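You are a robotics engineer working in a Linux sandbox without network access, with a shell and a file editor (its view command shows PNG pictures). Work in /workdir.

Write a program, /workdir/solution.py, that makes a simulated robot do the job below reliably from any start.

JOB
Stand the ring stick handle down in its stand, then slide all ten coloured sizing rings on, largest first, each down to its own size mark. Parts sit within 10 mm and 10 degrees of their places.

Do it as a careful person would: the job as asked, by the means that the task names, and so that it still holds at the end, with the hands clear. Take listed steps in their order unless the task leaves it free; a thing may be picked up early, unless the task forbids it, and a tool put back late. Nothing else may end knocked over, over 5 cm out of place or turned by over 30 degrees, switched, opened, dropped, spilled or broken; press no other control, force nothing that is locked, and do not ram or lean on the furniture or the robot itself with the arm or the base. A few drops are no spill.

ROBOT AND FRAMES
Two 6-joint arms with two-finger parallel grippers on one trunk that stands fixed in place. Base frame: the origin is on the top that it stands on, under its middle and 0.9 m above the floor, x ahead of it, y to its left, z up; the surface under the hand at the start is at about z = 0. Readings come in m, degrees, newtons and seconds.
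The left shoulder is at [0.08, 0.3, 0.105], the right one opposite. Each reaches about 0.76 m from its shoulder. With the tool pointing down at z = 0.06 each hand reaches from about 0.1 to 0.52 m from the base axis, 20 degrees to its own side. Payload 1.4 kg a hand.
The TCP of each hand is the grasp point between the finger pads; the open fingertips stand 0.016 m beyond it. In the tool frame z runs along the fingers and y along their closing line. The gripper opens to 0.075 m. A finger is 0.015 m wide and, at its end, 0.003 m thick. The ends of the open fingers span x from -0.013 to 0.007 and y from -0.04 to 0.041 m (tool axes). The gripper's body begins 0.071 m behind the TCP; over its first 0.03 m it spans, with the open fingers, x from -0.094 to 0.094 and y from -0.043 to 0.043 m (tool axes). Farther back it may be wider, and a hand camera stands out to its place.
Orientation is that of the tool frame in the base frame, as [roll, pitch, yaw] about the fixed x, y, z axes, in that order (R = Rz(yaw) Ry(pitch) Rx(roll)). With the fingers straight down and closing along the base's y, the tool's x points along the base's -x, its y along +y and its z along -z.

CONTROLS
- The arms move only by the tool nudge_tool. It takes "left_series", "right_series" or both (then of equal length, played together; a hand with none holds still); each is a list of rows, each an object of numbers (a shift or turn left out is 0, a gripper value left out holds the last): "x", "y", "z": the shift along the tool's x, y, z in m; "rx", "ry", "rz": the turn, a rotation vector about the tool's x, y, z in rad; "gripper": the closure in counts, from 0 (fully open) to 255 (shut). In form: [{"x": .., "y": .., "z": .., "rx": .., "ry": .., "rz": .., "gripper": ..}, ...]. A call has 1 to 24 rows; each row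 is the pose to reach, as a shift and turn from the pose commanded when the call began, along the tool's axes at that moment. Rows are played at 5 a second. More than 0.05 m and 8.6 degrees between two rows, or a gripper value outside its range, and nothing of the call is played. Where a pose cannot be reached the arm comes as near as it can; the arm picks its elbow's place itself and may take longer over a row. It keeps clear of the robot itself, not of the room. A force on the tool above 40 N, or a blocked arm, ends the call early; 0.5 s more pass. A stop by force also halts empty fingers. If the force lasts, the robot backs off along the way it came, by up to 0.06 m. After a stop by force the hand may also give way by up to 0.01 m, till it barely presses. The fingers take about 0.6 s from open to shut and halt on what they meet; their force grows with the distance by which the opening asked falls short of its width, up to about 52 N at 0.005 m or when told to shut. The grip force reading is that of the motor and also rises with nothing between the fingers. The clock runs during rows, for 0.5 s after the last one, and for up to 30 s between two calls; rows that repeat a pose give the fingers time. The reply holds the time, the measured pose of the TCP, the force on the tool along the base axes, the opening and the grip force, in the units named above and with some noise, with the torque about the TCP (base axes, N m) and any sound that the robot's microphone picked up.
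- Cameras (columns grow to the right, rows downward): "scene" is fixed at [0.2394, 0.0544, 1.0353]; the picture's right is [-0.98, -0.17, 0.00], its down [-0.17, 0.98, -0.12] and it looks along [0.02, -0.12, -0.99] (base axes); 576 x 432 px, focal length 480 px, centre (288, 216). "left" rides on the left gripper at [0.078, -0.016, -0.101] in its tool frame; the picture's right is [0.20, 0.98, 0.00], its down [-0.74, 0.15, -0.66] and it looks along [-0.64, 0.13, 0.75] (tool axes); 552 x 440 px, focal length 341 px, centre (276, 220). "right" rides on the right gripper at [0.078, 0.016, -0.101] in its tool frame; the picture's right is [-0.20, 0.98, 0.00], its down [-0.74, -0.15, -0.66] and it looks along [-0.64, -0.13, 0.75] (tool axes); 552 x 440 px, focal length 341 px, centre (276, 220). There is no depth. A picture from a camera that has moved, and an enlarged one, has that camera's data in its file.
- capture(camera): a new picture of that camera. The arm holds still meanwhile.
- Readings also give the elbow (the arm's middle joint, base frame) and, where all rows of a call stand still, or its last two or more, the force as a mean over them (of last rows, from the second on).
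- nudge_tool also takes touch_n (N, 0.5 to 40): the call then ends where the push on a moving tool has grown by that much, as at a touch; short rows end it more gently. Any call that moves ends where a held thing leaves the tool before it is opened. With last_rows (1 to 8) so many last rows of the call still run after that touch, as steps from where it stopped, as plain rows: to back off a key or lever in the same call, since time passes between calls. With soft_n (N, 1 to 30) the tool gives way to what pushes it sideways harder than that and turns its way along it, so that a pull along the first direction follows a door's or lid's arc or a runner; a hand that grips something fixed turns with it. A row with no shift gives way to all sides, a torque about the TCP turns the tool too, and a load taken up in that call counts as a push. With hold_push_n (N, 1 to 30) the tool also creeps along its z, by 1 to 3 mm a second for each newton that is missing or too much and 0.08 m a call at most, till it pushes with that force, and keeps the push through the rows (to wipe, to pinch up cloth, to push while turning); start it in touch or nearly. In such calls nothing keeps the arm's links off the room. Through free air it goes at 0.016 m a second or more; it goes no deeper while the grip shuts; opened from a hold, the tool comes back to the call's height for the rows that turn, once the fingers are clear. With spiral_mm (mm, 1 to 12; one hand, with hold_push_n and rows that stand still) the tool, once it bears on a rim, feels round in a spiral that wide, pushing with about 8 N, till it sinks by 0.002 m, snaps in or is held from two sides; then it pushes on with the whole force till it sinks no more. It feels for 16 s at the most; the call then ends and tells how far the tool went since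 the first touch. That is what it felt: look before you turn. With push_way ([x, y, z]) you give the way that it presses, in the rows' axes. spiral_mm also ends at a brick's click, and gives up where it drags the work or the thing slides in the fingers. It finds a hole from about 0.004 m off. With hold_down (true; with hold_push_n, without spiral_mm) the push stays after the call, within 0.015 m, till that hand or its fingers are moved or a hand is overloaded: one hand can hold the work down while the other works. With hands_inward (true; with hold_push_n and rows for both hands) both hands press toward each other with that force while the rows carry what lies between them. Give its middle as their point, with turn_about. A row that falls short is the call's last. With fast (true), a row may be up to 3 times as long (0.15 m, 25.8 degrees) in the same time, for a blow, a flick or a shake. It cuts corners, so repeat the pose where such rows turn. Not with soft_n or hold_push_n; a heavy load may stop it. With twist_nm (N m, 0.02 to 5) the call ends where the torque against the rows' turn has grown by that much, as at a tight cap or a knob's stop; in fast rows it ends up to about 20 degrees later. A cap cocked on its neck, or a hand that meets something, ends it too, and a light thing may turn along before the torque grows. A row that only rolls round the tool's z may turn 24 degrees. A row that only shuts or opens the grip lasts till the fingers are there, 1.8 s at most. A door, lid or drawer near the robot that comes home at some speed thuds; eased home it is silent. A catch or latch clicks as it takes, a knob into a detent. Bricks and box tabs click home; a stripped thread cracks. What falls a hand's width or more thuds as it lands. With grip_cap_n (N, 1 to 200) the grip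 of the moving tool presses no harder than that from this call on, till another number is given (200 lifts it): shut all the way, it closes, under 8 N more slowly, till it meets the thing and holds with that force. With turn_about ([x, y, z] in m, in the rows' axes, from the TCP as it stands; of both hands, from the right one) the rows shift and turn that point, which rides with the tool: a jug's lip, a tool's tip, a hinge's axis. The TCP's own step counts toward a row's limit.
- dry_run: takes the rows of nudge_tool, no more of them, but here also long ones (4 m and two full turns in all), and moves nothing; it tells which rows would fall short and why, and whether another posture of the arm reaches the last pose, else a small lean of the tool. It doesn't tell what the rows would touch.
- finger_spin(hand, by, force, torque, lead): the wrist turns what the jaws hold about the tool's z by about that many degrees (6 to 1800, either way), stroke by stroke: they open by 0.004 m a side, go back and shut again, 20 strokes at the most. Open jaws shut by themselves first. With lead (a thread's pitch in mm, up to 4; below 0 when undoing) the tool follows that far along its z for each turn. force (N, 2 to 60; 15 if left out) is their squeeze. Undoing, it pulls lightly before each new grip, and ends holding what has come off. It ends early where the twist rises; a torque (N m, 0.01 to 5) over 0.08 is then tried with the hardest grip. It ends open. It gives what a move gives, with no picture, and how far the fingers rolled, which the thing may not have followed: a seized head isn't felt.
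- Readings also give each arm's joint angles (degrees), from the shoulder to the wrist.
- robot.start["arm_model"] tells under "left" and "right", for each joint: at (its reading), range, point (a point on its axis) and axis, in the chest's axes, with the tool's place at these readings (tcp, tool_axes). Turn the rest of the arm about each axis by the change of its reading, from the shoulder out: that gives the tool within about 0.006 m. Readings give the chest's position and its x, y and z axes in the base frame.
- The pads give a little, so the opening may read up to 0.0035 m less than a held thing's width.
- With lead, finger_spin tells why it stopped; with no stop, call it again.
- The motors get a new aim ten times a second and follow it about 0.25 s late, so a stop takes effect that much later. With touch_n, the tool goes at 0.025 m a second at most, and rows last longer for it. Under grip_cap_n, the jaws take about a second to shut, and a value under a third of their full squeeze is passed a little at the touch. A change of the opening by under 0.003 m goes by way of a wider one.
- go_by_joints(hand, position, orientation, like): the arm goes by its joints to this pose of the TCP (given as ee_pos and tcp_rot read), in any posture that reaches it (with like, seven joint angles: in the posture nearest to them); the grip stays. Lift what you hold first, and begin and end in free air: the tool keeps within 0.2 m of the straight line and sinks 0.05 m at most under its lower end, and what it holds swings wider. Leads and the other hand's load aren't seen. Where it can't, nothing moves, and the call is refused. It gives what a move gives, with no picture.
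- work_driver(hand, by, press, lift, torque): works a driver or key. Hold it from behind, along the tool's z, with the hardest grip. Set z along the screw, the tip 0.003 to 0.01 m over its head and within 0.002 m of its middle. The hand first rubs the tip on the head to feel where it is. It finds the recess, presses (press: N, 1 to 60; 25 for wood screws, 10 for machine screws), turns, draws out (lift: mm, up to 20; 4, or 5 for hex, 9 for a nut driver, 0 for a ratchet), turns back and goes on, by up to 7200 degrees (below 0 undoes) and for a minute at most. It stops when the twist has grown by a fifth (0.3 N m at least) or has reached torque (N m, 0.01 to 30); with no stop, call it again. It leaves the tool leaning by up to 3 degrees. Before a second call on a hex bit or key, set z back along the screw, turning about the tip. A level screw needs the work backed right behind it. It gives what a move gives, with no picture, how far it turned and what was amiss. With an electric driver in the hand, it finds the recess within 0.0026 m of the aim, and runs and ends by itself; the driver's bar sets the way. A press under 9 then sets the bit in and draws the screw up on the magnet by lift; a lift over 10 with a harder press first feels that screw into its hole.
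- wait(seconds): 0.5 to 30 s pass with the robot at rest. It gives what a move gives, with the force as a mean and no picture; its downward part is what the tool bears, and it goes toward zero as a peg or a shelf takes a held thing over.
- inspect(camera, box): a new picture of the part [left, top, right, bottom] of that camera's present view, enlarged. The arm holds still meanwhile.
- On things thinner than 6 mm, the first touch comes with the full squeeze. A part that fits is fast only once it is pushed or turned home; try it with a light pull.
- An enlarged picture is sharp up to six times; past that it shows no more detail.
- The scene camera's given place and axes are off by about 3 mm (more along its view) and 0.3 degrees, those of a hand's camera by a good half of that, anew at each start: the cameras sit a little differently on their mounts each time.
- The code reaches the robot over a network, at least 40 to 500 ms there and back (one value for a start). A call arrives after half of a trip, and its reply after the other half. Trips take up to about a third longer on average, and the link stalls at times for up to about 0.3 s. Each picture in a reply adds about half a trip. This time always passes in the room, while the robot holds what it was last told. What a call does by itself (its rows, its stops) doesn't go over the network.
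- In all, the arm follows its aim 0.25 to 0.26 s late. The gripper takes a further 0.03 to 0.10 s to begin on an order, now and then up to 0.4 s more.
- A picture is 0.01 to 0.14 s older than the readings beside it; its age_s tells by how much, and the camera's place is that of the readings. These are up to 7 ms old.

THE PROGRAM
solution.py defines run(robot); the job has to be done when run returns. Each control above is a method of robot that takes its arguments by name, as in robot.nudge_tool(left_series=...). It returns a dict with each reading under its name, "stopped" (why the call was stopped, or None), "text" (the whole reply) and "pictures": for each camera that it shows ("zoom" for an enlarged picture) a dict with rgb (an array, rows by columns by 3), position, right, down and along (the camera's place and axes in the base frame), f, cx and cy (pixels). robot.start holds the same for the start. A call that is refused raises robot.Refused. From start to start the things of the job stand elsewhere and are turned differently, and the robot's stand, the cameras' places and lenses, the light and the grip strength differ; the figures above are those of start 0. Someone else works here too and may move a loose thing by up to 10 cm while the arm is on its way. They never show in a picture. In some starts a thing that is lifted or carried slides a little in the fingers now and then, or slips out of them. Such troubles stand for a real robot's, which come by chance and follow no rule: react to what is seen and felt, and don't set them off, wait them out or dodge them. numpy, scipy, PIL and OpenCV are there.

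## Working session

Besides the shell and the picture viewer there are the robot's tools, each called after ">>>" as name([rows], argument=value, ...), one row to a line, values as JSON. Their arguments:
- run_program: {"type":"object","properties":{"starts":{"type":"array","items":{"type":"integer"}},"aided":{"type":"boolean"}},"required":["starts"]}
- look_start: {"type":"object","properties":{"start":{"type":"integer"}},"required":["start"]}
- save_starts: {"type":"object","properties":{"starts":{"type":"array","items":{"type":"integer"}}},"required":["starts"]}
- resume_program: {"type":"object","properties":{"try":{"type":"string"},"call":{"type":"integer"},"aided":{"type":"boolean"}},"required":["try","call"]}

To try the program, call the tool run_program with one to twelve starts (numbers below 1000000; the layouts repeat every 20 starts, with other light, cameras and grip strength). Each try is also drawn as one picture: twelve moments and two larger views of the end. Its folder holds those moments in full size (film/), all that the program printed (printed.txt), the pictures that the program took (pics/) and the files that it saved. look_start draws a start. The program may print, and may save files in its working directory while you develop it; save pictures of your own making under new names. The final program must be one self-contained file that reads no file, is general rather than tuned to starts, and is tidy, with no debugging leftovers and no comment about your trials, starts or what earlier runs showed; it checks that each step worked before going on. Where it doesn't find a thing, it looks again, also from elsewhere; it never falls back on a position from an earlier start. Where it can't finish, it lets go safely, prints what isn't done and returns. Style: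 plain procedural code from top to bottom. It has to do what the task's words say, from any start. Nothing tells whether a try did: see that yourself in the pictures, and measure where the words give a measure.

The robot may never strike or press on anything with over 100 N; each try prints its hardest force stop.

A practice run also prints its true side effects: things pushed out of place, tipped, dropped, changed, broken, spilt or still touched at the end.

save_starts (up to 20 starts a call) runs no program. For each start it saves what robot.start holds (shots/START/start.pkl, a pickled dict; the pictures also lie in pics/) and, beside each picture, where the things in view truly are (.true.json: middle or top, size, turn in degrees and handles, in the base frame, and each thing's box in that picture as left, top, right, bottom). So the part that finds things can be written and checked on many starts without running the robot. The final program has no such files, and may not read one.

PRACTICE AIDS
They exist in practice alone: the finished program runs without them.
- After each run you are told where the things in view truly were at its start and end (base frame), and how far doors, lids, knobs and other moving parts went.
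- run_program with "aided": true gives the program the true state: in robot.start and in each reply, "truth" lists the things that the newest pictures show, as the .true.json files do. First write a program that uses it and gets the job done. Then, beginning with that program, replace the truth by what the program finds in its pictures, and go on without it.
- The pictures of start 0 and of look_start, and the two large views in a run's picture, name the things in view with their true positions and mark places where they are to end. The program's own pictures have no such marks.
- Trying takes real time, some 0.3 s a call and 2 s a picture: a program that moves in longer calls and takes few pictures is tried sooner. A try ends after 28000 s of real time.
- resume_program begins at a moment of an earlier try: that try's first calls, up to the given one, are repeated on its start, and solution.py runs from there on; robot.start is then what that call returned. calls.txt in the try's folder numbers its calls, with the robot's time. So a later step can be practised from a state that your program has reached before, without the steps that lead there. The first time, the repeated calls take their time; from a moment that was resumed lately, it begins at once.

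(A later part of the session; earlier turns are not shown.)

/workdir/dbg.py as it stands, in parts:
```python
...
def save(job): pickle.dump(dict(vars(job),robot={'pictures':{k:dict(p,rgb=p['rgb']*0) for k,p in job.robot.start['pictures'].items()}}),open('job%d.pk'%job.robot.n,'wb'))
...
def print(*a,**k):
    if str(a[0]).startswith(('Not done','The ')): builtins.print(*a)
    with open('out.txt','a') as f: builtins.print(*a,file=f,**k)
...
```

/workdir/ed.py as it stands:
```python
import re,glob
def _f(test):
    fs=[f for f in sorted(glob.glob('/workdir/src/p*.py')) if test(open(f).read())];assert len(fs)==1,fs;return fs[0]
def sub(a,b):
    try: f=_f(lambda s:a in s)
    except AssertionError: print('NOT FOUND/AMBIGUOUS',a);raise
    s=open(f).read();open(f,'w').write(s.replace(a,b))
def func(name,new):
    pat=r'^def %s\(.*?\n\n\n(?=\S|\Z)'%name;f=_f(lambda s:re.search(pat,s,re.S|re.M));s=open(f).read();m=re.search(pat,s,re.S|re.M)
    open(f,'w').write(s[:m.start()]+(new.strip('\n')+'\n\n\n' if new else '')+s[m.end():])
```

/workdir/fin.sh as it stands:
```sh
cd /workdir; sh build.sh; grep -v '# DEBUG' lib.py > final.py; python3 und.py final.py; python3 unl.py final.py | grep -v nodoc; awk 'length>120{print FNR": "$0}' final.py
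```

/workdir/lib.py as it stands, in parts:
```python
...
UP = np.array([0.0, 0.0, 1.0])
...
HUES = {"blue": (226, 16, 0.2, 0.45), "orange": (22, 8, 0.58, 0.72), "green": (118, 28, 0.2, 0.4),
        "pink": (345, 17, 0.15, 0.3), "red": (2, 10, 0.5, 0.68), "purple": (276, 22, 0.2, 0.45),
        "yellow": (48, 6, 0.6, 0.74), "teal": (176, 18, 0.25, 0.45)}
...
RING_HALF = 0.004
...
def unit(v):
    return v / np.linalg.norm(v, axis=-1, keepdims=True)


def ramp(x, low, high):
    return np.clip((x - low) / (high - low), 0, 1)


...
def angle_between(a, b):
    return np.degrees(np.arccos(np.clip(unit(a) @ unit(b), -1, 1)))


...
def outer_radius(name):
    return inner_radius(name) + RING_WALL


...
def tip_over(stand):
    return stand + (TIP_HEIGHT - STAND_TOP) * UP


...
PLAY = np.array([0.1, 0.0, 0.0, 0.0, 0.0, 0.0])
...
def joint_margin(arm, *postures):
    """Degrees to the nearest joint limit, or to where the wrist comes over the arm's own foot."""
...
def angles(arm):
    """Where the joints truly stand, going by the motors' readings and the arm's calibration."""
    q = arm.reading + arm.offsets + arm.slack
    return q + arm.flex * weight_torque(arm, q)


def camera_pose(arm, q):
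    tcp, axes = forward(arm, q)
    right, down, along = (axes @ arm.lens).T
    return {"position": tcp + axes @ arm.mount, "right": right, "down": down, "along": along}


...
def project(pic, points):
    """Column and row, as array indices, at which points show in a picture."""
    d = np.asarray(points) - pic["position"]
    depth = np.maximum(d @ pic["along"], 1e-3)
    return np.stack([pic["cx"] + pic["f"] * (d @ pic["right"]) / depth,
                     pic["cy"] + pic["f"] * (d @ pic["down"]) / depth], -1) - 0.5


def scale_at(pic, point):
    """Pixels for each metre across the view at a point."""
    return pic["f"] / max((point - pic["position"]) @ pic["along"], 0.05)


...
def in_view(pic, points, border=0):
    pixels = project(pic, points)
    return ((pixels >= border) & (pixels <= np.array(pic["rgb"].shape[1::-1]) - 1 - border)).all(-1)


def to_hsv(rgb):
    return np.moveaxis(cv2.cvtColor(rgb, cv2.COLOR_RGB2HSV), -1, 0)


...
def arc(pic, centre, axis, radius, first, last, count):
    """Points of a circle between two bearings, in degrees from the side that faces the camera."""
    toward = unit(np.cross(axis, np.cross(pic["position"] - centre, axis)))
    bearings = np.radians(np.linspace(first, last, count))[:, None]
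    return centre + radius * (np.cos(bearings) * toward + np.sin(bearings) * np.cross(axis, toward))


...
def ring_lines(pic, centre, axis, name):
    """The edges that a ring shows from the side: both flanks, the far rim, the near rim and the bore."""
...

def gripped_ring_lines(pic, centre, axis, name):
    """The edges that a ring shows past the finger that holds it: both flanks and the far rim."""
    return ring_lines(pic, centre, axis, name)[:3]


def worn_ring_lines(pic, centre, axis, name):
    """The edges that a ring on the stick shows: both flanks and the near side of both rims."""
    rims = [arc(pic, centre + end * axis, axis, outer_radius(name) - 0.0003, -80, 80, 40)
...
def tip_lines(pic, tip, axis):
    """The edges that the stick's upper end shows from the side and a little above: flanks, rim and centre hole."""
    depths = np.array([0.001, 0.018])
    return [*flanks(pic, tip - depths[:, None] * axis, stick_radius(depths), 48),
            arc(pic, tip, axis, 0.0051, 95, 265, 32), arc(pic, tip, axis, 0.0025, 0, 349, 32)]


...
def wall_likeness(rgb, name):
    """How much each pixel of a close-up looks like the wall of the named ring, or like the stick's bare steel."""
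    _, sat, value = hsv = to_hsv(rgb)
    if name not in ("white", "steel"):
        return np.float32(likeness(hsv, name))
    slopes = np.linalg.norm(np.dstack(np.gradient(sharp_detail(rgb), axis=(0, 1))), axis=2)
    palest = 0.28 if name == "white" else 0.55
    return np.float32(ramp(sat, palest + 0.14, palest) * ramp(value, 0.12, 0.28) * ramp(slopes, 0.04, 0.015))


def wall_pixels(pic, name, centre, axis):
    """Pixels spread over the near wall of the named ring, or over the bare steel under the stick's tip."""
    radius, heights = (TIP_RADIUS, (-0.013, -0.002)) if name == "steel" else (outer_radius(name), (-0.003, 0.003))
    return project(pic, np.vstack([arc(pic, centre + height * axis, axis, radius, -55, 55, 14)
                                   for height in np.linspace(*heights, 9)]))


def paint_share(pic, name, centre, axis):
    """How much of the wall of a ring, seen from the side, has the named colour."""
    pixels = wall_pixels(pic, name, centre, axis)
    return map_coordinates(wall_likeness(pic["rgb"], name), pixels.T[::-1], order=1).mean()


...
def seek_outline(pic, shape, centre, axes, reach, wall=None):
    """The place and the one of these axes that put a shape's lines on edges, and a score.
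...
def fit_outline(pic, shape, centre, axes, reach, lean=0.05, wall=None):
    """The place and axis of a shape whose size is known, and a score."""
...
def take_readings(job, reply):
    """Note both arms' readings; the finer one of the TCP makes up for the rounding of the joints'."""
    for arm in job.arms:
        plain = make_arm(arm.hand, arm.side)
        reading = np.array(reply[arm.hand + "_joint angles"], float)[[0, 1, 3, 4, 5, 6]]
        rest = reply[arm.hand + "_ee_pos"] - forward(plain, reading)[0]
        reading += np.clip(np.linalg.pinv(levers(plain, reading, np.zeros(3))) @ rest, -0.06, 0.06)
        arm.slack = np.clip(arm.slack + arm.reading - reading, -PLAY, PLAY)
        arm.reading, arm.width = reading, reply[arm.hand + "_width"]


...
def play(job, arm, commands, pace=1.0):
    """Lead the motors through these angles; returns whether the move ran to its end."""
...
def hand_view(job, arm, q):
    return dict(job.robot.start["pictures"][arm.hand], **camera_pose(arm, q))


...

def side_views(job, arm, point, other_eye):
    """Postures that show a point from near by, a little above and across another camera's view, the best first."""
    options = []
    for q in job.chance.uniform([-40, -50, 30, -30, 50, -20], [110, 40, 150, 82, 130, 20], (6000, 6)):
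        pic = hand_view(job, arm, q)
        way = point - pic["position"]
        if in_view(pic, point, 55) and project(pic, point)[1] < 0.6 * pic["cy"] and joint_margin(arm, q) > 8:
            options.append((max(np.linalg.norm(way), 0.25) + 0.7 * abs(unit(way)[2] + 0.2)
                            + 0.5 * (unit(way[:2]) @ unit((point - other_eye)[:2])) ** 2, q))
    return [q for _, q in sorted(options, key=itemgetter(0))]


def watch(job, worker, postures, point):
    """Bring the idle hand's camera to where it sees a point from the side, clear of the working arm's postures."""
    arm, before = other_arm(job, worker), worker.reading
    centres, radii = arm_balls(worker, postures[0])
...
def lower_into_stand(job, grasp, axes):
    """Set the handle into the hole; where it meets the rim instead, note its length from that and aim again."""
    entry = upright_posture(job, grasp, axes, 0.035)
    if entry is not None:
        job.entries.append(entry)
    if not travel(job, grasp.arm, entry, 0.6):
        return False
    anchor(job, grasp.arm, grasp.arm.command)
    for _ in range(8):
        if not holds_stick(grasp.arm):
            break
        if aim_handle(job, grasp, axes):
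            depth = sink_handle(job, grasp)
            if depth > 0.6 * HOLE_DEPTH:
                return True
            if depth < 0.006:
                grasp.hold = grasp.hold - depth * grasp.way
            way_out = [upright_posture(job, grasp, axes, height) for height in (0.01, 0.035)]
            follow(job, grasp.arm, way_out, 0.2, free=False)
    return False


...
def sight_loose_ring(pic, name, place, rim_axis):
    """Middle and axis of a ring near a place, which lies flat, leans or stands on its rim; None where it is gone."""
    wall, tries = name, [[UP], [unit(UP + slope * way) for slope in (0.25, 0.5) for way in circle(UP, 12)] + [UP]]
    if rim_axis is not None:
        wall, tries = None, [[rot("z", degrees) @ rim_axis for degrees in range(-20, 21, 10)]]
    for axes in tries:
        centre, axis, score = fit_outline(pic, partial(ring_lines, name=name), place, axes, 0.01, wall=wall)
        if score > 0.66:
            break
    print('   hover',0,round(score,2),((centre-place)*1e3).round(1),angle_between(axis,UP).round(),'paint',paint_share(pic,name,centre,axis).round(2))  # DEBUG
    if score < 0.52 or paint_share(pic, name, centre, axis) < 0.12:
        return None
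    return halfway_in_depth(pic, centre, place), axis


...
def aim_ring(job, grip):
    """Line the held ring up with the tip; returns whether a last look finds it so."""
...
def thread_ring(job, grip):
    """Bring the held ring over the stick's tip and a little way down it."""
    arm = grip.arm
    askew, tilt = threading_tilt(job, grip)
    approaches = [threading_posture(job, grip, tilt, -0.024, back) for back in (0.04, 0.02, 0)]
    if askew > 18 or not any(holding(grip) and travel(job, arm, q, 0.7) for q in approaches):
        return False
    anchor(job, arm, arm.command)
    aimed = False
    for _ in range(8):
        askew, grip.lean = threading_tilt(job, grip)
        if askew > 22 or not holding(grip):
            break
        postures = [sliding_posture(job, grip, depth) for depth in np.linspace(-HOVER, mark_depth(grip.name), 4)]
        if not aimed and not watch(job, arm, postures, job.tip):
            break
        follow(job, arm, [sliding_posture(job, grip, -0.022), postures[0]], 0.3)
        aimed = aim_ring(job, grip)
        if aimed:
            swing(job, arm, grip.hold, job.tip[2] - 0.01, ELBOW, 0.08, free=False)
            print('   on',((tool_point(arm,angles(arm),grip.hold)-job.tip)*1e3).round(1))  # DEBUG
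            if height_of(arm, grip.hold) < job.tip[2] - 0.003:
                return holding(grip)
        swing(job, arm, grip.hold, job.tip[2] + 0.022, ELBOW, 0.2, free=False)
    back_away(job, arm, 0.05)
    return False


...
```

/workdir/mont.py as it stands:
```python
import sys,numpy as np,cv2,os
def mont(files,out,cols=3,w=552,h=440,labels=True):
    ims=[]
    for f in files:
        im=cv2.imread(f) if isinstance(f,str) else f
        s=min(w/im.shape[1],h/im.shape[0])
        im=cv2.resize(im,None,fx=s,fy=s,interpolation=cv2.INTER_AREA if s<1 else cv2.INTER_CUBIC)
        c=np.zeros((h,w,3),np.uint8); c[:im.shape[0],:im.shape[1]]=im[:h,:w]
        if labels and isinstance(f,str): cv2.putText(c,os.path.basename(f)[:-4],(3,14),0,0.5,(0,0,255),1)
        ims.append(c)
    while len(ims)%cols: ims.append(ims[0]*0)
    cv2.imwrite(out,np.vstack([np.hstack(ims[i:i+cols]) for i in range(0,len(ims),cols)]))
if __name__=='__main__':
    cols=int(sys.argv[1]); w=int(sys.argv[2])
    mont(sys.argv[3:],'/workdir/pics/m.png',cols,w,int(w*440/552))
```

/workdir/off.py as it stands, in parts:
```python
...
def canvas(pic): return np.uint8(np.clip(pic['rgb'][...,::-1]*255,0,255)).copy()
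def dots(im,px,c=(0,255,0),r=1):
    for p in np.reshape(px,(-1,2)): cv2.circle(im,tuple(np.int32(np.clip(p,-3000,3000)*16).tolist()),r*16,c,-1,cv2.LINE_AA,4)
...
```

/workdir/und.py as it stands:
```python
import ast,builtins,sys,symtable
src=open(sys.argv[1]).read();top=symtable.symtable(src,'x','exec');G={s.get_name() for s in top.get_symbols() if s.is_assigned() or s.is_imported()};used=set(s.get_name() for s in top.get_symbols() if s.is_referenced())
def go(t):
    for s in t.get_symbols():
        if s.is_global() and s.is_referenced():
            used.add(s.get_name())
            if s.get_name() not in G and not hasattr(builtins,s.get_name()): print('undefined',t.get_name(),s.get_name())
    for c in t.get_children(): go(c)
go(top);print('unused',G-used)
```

View /workdir/v.png

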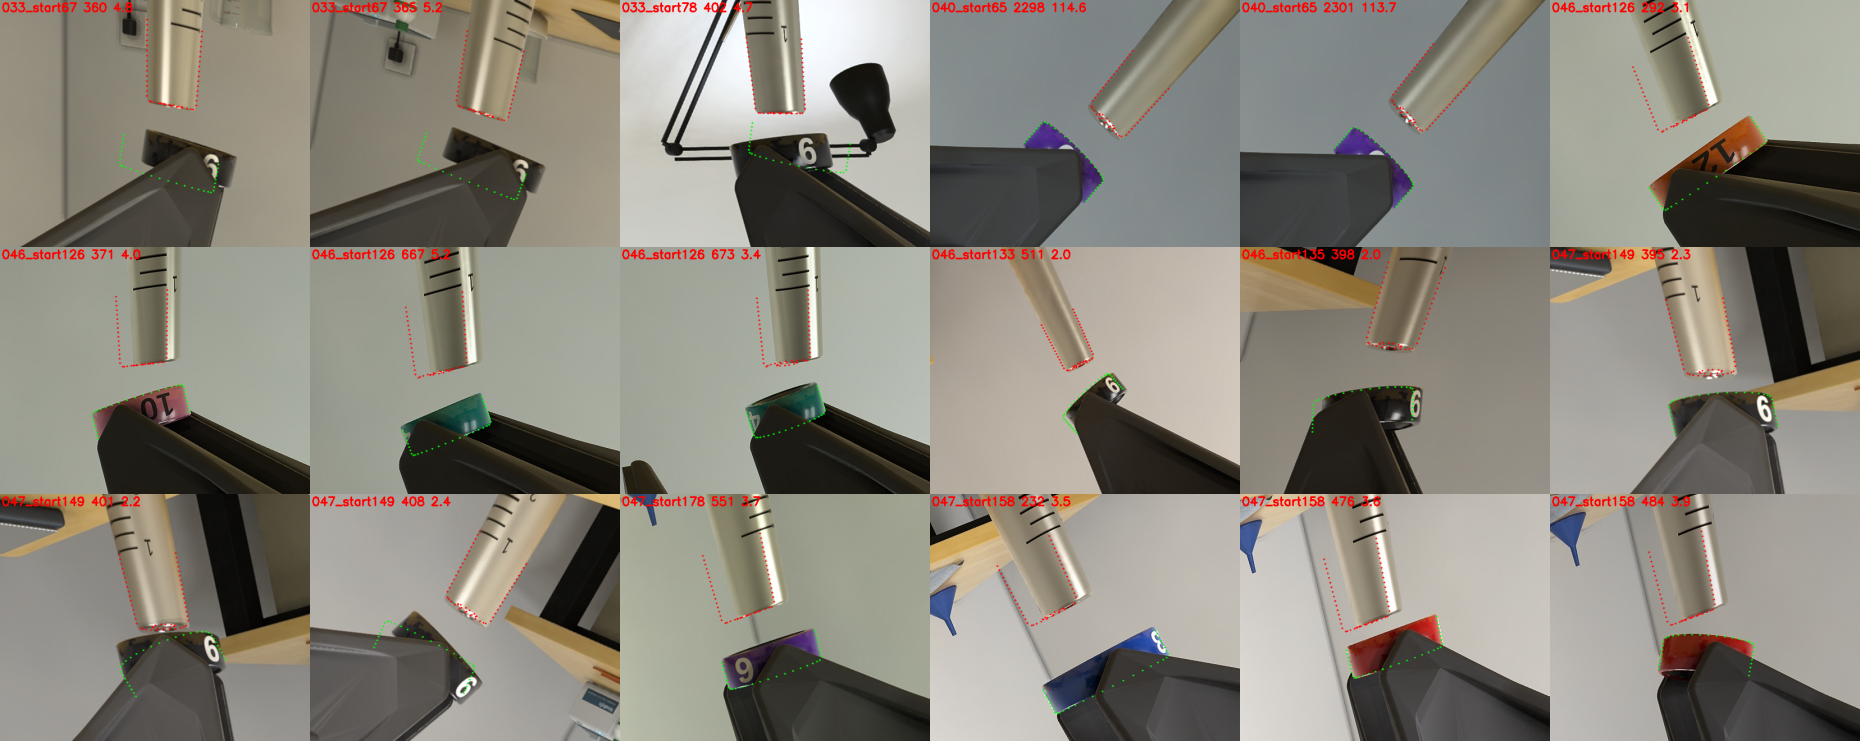

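```bash
cd /workdir; cat > ev1.py <<'E'
from off import *
import lib,sys
from multiprocessing import Pool
cv2.setNumThreads(1)
L=[o for o in pickle.load(open('lab_all.pk','rb')) if o['err']<.05]
def load(o,k):
    return dict(o[k],rgb=cv2.imread(o['d']+'/'+o[k]['file'])[...,::-1].astype(np.float32)/255)
old=lib.wall_likeness
def glossy(rgb,name):
    like=old(rgb,name)
    if name=='steel':
        _,sat,value=to_hsv(rgb)
        like=np.maximum(like,np.float32(ramp(cv2.dilate(value,np.ones((7,7))),.75,.9)*ramp(sat,.5,.3)))
    return like
def noslope(rgb,name):
    _,sat,value=to_hsv(rgb)
    return np.float32(ramp(sat,.69,.55)*ramp(value,.12,.28))
def soft(rgb,name): return (old(rgb,name)+noslope(rgb,name))/2
def soft2(rgb,name): return .3*old(rgb,name)+.7*noslope(rgb,name)
V=dict(old=old,none=None,glossy=glossy,noslope=noslope,soft=soft,soft2=soft2)
def lat(p,a,b):
    v=unit(a-p['position']);s=unit(np.cross(v,UP));d=b-a
    return d@s,d@np.cross(s,v)
def one(o):
    r=[]
    for k in ('side','own'):
        p=load(o,k);ref=o['tip2'] if k=='side' else o['tip']
        if k=='side' and o['err']>.002 and o['name']!='black': ref=o['ring2'][0]-o['rel']
        for n,f in V.items():
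            lib.wall_likeness=f
            t,_,s=seek_outline(p,tip_lines,tip_over(o['stand']),[UP],.011,f and 'steel')
            r.append((np.hypot(*lat(p,ref,t))*1e3,s))
    return r
if __name__=='__main__':
    R=np.array(Pool(2).map(one,L,8)).reshape(len(L),2,len(V),2);np.save('ev1.npy',R)
    import collections
    for k in (0,1):
        for j,n in enumerate(V):
            bad=R[:,k,j,0]>2
            print(k,n,bad.sum(),(bad&(R[:,k,j,1]>.46)).sum(),dict(collections.Counter(o['d'][5:] for o,b in zip(L,bad) if b)))
E
OMP_NUM_THREADS=1 timeout 570 python3 ev1.py
```

```text
0 old 40 38 {'046_start126': 4, '047_start158': 35, '047_start178': 1}
0 none 30 30 {'033_start63': 2, '033_start65': 1, '033_start67': 1, '033_start76': 1, '041_start87': 1, '041_start90': 2, '045_start114': 2, '045_start116': 1, '046_start136': 1, '046_start139': 1, '047_start158': 16, '047_start178': 1}
0 glossy 20 20 {'047_start158': 18, '047_start178': 2}
0 noslope 28 28 {'033_start63': 1, '033_start65': 1, '033_start67': 1, '033_start76': 1, '041_start87': 1, '041_start90': 2, '045_start114': 1, '045_start116': 1, '046_start136': 1, '046_start139': 1, '047_start158': 16, '047_start178': 1}
0 soft 28 26 {'045_start116': 1, '046_start126': 2, '046_start139': 1, '047_start158': 22, '047_start178': 2}
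0 soft2 25 25 {'045_start116': 1, '046_start139': 1, '047_start158': 21, '047_start178': 2}
1 old 0 0 {}
1 none 29 29 {'033_start67': 3, '033_start78': 1, '041_start81': 1, '041_start87': 1, '041_start94': 11, '046_start126': 2, '046_start134': 4, '047_start141': 2, '047_start142': 1, '047_start149': 1, '047_start158': 2}
1 glossy 0 0 {}
1 noslope 27 27 {'033_start67': 3, '033_start78': 1, '041_start81': 1, '041_start94': 11, '046_start126': 2, '046_start134': 4, '047_start141': 1, '047_start142': 1, '047_start149': 1, '047_start158': 2}
1 soft 2 2 {'046_start134': 1, '047_start142': 1}
1 soft2 8 8 {'041_start94': 4, '046_start126': 1, '046_start134': 1, '047_start142': 1, '047_start149': 1}
```

```bash
cd /workdir; cat > v3.py <<'E'
from ev1 import *
R=np.load('ev1.npy');ims=[]
lib.wall_likeness=glossy
for o,r in zip(L,R):
    if r[0,2,0]>2:
        p=load(o,'side');ref=o['ring2'][0]-o['rel']
        t,_,s=seek_outline(p,tip_lines,tip_over(o['stand']),[UP],.011,'steel')
        t2,_,s2=seek_outline(p,tip_lines,ref,[UP],.0015,'steel')
        sh=[map_coordinates(glossy(p['rgb'],'steel'),wall_pixels(p,'steel',x,UP).T[::-1],order=1).mean() for x in (t,t2)]
        print(o['d'][5:],o['n'],np.round(np.array(lat(p,ref,t))*1e3,1),round(s,2),round(s2,2),np.round(sh,2),round(np.degrees(np.arcsin(unit(p['position']-ref)[2]))))
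        im=canvas(p);dots(im,project(p,np.vstack(tip_lines(p,t,UP)))[::3],(0,0,255));dots(im,project(p,np.vstack(tip_lines(p,t2,UP)))[::3]);ims.append(im)
mont.mont(ims[::3][:6],'v.png',3,460,367)
E
python3 v3.py
```

```text
047_start158 232 [3.1 0.4] 0.61 0.59 [0.99 1.  ] 5
047_start158 235 [3.3 0.4] 0.62 0.61 [0.99 0.99] 5
047_start158 622 [0.7 2.9] 0.49 0.49 [0.98 0.99] -2
047_start158 715 [3.6 1.1] 0.74 0.51 [0.99 0.99] 0
047_start158 719 [3.9 1.4] 0.74 0.51 [0.99 0.99] 0
047_start158 724 [3.2 0.7] 0.64 0.57 [0.99 0.99] 0
047_start158 735 [3.6 1.1] 0.53 0.53 [0.99 0.95] 0
047_start158 740 [3.4 0.7] 0.53 0.56 [0.99 0.99] 0
047_start158 745 [3.9 0.7] 0.55 0.5 [0.99 0.99] 0
047_start158 750 [3.4 1.3] 0.51 0.51 [0.99 0.99] 0
047_start158 754 [3.4 0.9] 0.52 0.53 [1.   0.99] 0
047_start158 763 [3.4 0.9] 0.51 0.49 [1.   0.99] 0
047_start158 768 [1.7 1.2] 0.49 0.52 [0.99 0.99] 0
047_start158 776 [3.5 0.4] 0.53 0.51 [0.99 0.99] 0
047_start158 790 [3.6 0.6] 0.56 0.54 [0.99 0.99] 0
047_start158 795 [3.7 0.7] 0.53 0.5 [0.99 0.99] 0
047_start158 802 [3.6 1.3] 0.56 0.53 [0.99 0.99] 0
047_start158 806 [3.1 0.8] 0.56 0.55 [0.99 0.99] 0
047_start178 551 [2.1 1.2] 0.48 0.46 [1.   0.99] 0
047_start178 557 [0.5 0.7] 0.63 0.68 [1. 1.] 2
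```

View /workdir/v.png

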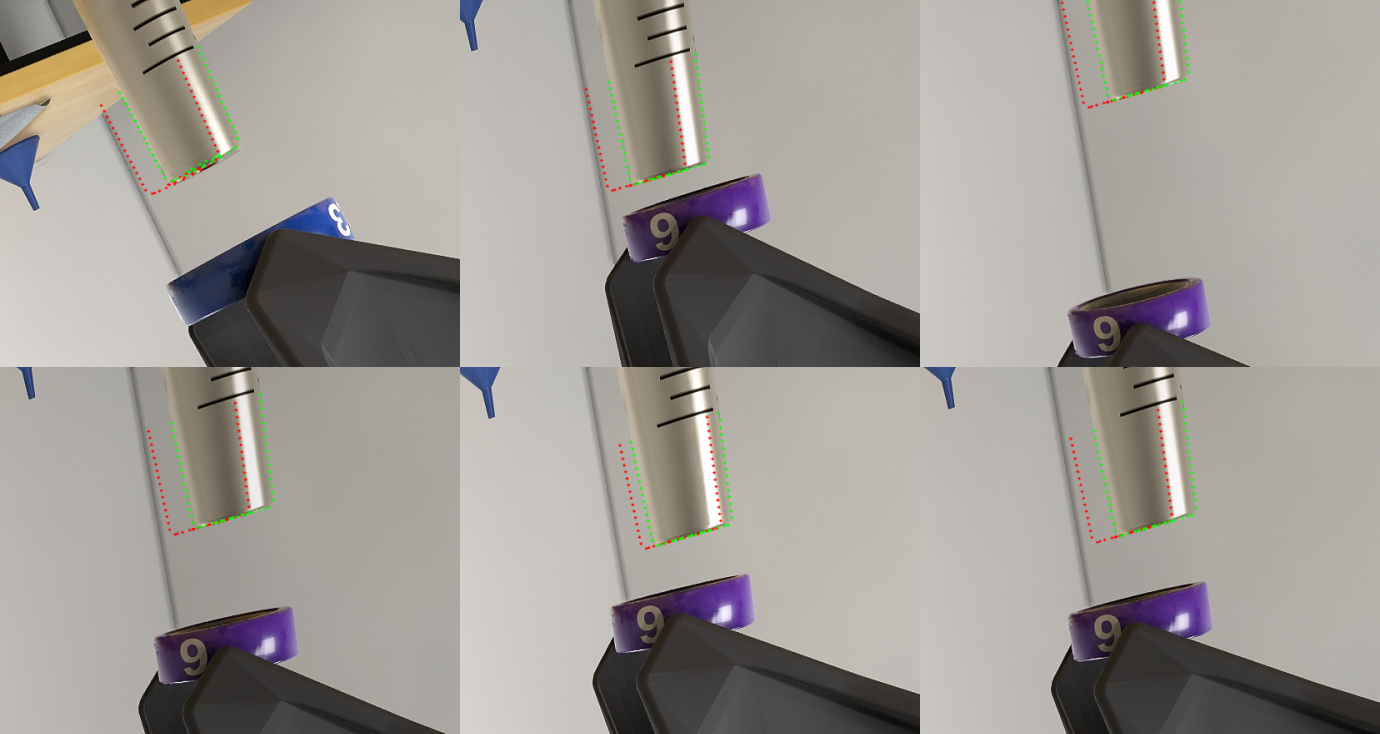

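```bash
cd /workdir; cat > ev2.py <<'E'
from ev1 import *
sd=lib.sharp_detail
def opened(p,at,mm):
    k=2*int(mm/2000*scale_at(p,at))+1
    return dict(p,rgb=cv2.morphologyEx(p['rgb'],cv2.MORPH_OPEN,cv2.getStructuringElement(cv2.MORPH_ELLIPSE,(k,k))))
def vivid(p,g):
    m=p['rgb'].mean(2,keepdims=True);return dict(p,rgb=m+g*(p['rgb']-m))
V=[(0,1,glossy),(2,1,old),(3,1,old),(4,1,old),(3,1,None),(0,2,glossy),(0,3,glossy),(3,2,old),(3,3,old)]
def one(o):
    r=[];p=load(o,'side');ref=o['tip2']
    if o['err']>.002 and o['name']!='black': ref=o['ring2'][0]-o['rel']
    for mm,g,f in V:
        lib.wall_likeness=f
        def sd2(rgb):
            d=sd(rgb);m=d.mean(2,keepdims=True);return m+g*(d-m)
        q=opened(p,ref,mm) if mm else p
        like=f and f(q['rgb'],'steel');lib.wall_likeness=lambda *a:like
        lib.sharp_detail=sd2
        t,_,s=seek_outline(q,tip_lines,tip_over(o['stand']),[UP],.011,f and 'steel')
        lib.sharp_detail=sd
        r.append((np.hypot(*lat(p,ref,t))*1e3,s))
    return r
if __name__=='__main__':
    R=np.array(Pool(2).map(one,L,8));np.save('ev2.npy',R)
    import collections
    for j,n in enumerate(V):
        bad=R[:,j,0]>2
        print(n[:2],n[2] and n[2].__name__,bad.sum(),'low',(~bad&(R[:,j,1]<.46)).sum(),np.median(R[:,j],0),dict(collections.Counter(o['d'][14:] for o,b in zip(L,bad) if b)))
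    el=np.array([np.degrees(np.arcsin(unit(o['side']['position']-o['tip2'])[2])) for o in L]);print(np.percentile(el,[1,5,25,50,75,95]))
E
OMP_NUM_THREADS=1 timeout 578 python3 ev2.py
```

```text
(0, 1) glossy 20 low 3 [0.1   0.672] {'158': 18, '178': 2}
(2, 1) wall_likeness 55 low 50 [0.379 0.64 ] {'84': 1, '80': 7, '88': 1, '89': 1, '90': 2, '99': 1, '114': 3, '115': 3, '125': 2, '126': 2, '134': 1, '139': 1, '149': 3, '158': 25, '178': 2}
(3, 1) wall_likeness 26 low 77 [0.45  0.631] {'84': 1, '80': 9, '89': 1, '90': 3, '99': 1, '125': 1, '126': 1, '144': 1, '149': 1, '158': 6, '178': 1}
(4, 1) wall_likeness 31 low 95 [0.462 0.627] {'63': 2, '84': 1, '80': 9, '90': 3, '99': 1, '116': 1, '125': 1, '126': 1, '144': 2, '149': 1, '158': 8, '178': 1}
(3, 1) None 47 low 73 [0.496 0.632] {'63': 4, '65': 1, '74': 1, '76': 1, '84': 1, '80': 9, '89': 1, '90': 5, '94': 1, '99': 1, '114': 4, '116': 1, '125': 1, '126': 1, '136': 1, '141': 1, '144': 1, '147': 3, '149': 1, '158': 7, '178': 1}
(0, 2) glossy 18 low 0 [0.116 0.709] {'67': 1, '76': 1, '80': 1, '89': 1, '115': 1, '125': 1, '139': 2, '147': 1, '158': 7, '178': 2}
(0, 3) glossy 29 low 0 [0.145 0.733] {'63': 1, '67': 1, '76': 1, '80': 3, '82': 1, '89': 1, '115': 2, '125': 1, '139': 2, '147': 1, '158': 13, '178': 2}
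(3, 2) wall_likeness 30 low 19 [0.565 0.672] {'63': 2, '73': 1, '76': 1, '84': 1, '80': 8, '81': 2, '90': 2, '94': 1, '99': 1, '125': 2, '144': 1, '147': 1, '149': 1, '157': 1, '158': 3, '177': 1, '178': 1}
(3, 3) wall_likeness 42 low 7 [0.665 0.694] {'63': 2, '73': 1, '76': 1, '84': 1, '80': 9, '81': 3, '83': 1, '90': 1, '94': 1, '99': 2, '114': 1, '125': 2, '126': 2, '133': 1, '134': 1, '144': 1, '147': 2, '148': 1, '149': 1, '157': 2, '158': 3, '177': 2, '178': 1}
[-3.949  0.898  8.249 10.721 12.3   14.838]
```

```bash
cd /workdir; cat > ev3.py <<'E'
from ev1 import *
def low(pic,centre,axis,name):
    axis,radius=axis*np.sign(axis[2]),outer_radius(name);bottom=centre-RING_HALF*axis
    s=180*((pic['position']-bottom)@axis<0)
    return ring_lines(pic,centre,axis,name)[:2]+[arc(pic,bottom,axis,radius-.0002,s-80,s+80,48)]
def both(pic,centre,axis,name): return ring_lines(pic,centre,axis,name)[:4]
V=[(gripped_ring_lines,0),(low,0),(both,0),(gripped_ring_lines,1),(low,1),(both,1)]
def one(o):
    r=[];p=load(o,'side');ref=o['ring2'][0];n=o['name']
    if o['err']>.002 and n=='black': ref=o['tip2']+o['rel']
    for f,w in V:
        if n in HUES and not w: r.append((0,1));continue
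        t,_,s=fit_outline(p,partial(f,name=n),ref+[.001,-.001,.001],[o['ring2'][1]],.011,.01,n if w else None)
        r.append((np.hypot(*lat(p,ref,t))*1e3,s))
    return r
if __name__=='__main__':
    R=np.array(Pool(2).map(one,L,8));np.save('ev3.npy',R)
    import collections
    N=np.array([o['name'] if o['name'] not in HUES else 'hue' for o in L])
    for g in ('black','white','hue'):
      for j,n in enumerate(V):
        m=N==g;bad=(R[:,j,0]>1.5)&m
        print(g,n[0].__name__,n[1],m.sum(),bad.sum(),'low',(m&~bad&(R[:,j,1]<.46)).sum(),np.median(R[m,j],0),np.percentile(R[m,j,1],2).round(2),dict(collections.Counter(o['d'][14:] for o,b in zip(L,bad) if b)))
E
OMP_NUM_THREADS=1 timeout 578 python3 ev3.py
```

```text
black gripped_ring_lines 0 138 5 low 2 [0.013 0.849] 0.51 {'125': 1, '135': 1, '149': 3}
black low 0 138 7 low 0 [0.014 0.856] 0.52 {'78': 1, '114': 1, '125': 1, '135': 1, '149': 3}
black both 0 138 9 low 3 [0.15  0.639] 0.42 {'114': 1, '125': 1, '133': 1, '135': 1, '143': 2, '149': 3}
black gripped_ring_lines 1 138 7 low 0 [0.012 0.851] 0.5 {'78': 1, '114': 1, '125': 1, '135': 1, '143': 1, '149': 2}
black low 1 138 7 low 0 [0.012 0.855] 0.51 {'78': 1, '114': 1, '125': 1, '135': 1, '143': 1, '149': 2}
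black both 1 138 10 low 1 [0.15  0.638] 0.42 {'114': 1, '125': 1, '133': 1, '135': 1, '143': 2, '149': 4}
white gripped_ring_lines 0 130 0 low 0 [0.011 0.741] 0.54 {}
white low 0 130 0 low 0 [0.012 0.741] 0.59 {}
white both 0 130 1 low 0 [0.106 0.568] 0.49 {'141': 1}
white gripped_ring_lines 1 130 31 low 1 [0.019 0.718] 0.2 {'63': 3, '67': 2, '74': 1, '75': 2, '76': 3, '81': 2, '112': 2, '116': 2, '117': 1, '119': 2, '126': 1, '132': 2, '134': 1, '135': 1, '137': 1, '144': 1, '148': 1, '149': 1, '177': 2}
white low 1 130 27 low 1 [0.019 0.719] 0.2 {'63': 3, '67': 2, '74': 1, '76': 3, '81': 2, '112': 2, '116': 2, '117': 1, '119': 2, '126': 1, '132': 2, '134': 1, '135': 1, '144': 1, '148': 1, '177': 2}
white both 1 130 97 low 0 [7.897 0.317] 0.17 {'63': 3, '67': 3, '73': 2, '74': 4, '75': 2, '76': 3, '77': 2, '104': 2, '80': 3, '81': 3, '83': 2, '87': 3, '88': 3, '89': 1, '94': 2, '99': 3, '112': 2, '113': 2, '114': 1, '115': 2, '116': 3, '117': 2, '119': 2, '125': 2, '126': 5, '132': 2, '133': 2, '134': 2, '135': 2, '136': 1, '137': 2, '139': 3, '143': 2, '144': 2, '147': 3, '148': 2, '149': 5, '157': 3, '177': 2, '178': 2}
hue gripped_ring_lines 0 1071 0 low 0 [0. 1.] 1.0 {}
hue low 0 1071 0 low 0 [0. 1.] 1.0 {}
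hue both 0 1071 0 low 0 [0. 1.] 1.0 {}
hue gripped_ring_lines 1 1071 2 low 4 [0.012 0.85 ] 0.51 {'158': 2}
hue low 1 1071 1 low 0 [0.012 0.853] 0.74 {'158': 1}
hue both 1 1071 1 low 2 [0.111 0.645] 0.55 {'158': 1}
```

```bash
cd /workdir; cat > e2.py <<'E'
from ed import *
func('gripped_ring_lines','''def gripped_ring_lines(pic, centre, axis, name):
    """The edges that a level ring shows past the finger that holds it: both flanks and its lower outline."""
    bottom = centre - RING_HALF * axis
    middle = 180 * ((pic["position"] - bottom) @ axis < 0)
    rim = arc(pic, bottom, axis, outer_radius(name) - 0.0002, middle - 80, middle + 80, 48)
    return [*ring_lines(pic, centre, axis, name)[:2], rim]
''')
sub('''    palest = 0.28 if name == "white" else 0.55
    return np.float32(ramp(sat, palest + 0.14, palest) * ramp(value, 0.12, 0.28) * ramp(slopes, 0.04, 0.015))
''','''    smooth = ramp(value, 0.12, 0.28) * ramp(slopes, 0.04, 0.015)
    if name == "white":
        return np.float32(smooth * ramp(sat, 0.42, 0.28))
    gloss = ramp(cv2.dilate(value, np.ones((7, 7))), 0.75, 0.9) * ramp(sat, 0.5, 0.3)
    return np.float32(np.maximum(smooth * ramp(sat, 0.69, 0.55), gloss))
''')
sub('''    if score < 0.52 or paint_share(pic, name, centre, axis) < 0.12:
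''','''    # The wall mirrors the bench, so a clear outline needs only little of the ring's own colour.
    if score < 0.52 or paint_share(pic, name, centre, axis) < np.interp(score, (0.55, 0.72), (0.12, 0.02)):
''')
func('side_views','''def side_views(job, arm, point, other_eye):
    """Postures that show a point from near by, a little above and across another camera's view, the best first.

    A view like the one that the hand already has comes late, so that a second try sees another background.
    """
    options, present = [], point - camera_pose(arm, angles(arm))["position"]
    for q in job.chance.uniform([-40, -50, 30, -30, 50, -20], [110, 40, 150, 82, 130, 20], (6000, 6)):
        pic = hand_view(job, arm, q)
        way = point - pic["position"]
        if in_view(pic, point, 55) and project(pic, point)[1] < 0.6 * pic["cy"] and joint_margin(arm, q) > 8:
            dip, aligned = -unit(way)[2], unit(way[:2]) @ unit((point - other_eye)[:2])
            options.append((max(np.linalg.norm(way), 0.25) + 0.7 * abs(dip - 0.2) + max(0.12 - dip, 0)
                            + 0.5 * aligned ** 2 + 0.3 * ramp(angle_between(way, present), 14, 6), q))
    return [q for _, q in sorted(options, key=itemgetter(0))]
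''')
sub('''    aimed = False
    for _ in range(8):
        askew''','''    for _ in range(8):
        askew''')
sub('''        if not aimed and not watch(job, arm, postures, job.tip):''','''        if not watch(job, arm, postures, job.tip):''')
sub('''        aimed = aim_ring(job, grip)
        if aimed:
''','''        if aim_ring(job, grip):
''')
sub('''        arm.slack = np.clip(arm.slack + arm.reading - reading, -PLAY, PLAY)
''','''        # A motor first takes up its joint's play; once it pushes the arm, that coasts on through the play.
        behind = reading - arm.reading - arm.slack
        arm.slack = np.clip(behind, -PLAY, PLAY) * (2 * ramp(abs(behind) - PLAY, 0.08, 0.35) - 1)
        FR.append((job.robot.n,arm.hand,reading[0]))  # DEBUG
''')
E
python3 e2.py; sh fin.sh; cat lib.py dbg.py > solution.py; python3 - <<'E'
import pickle,numpy as np
L=pickle.load(open('/workdir/lab_all.pk','rb'));print(min(o['ring'][1][2] for o in L))
E
```

```text
unused {'run'}
0.8616026036474188
```

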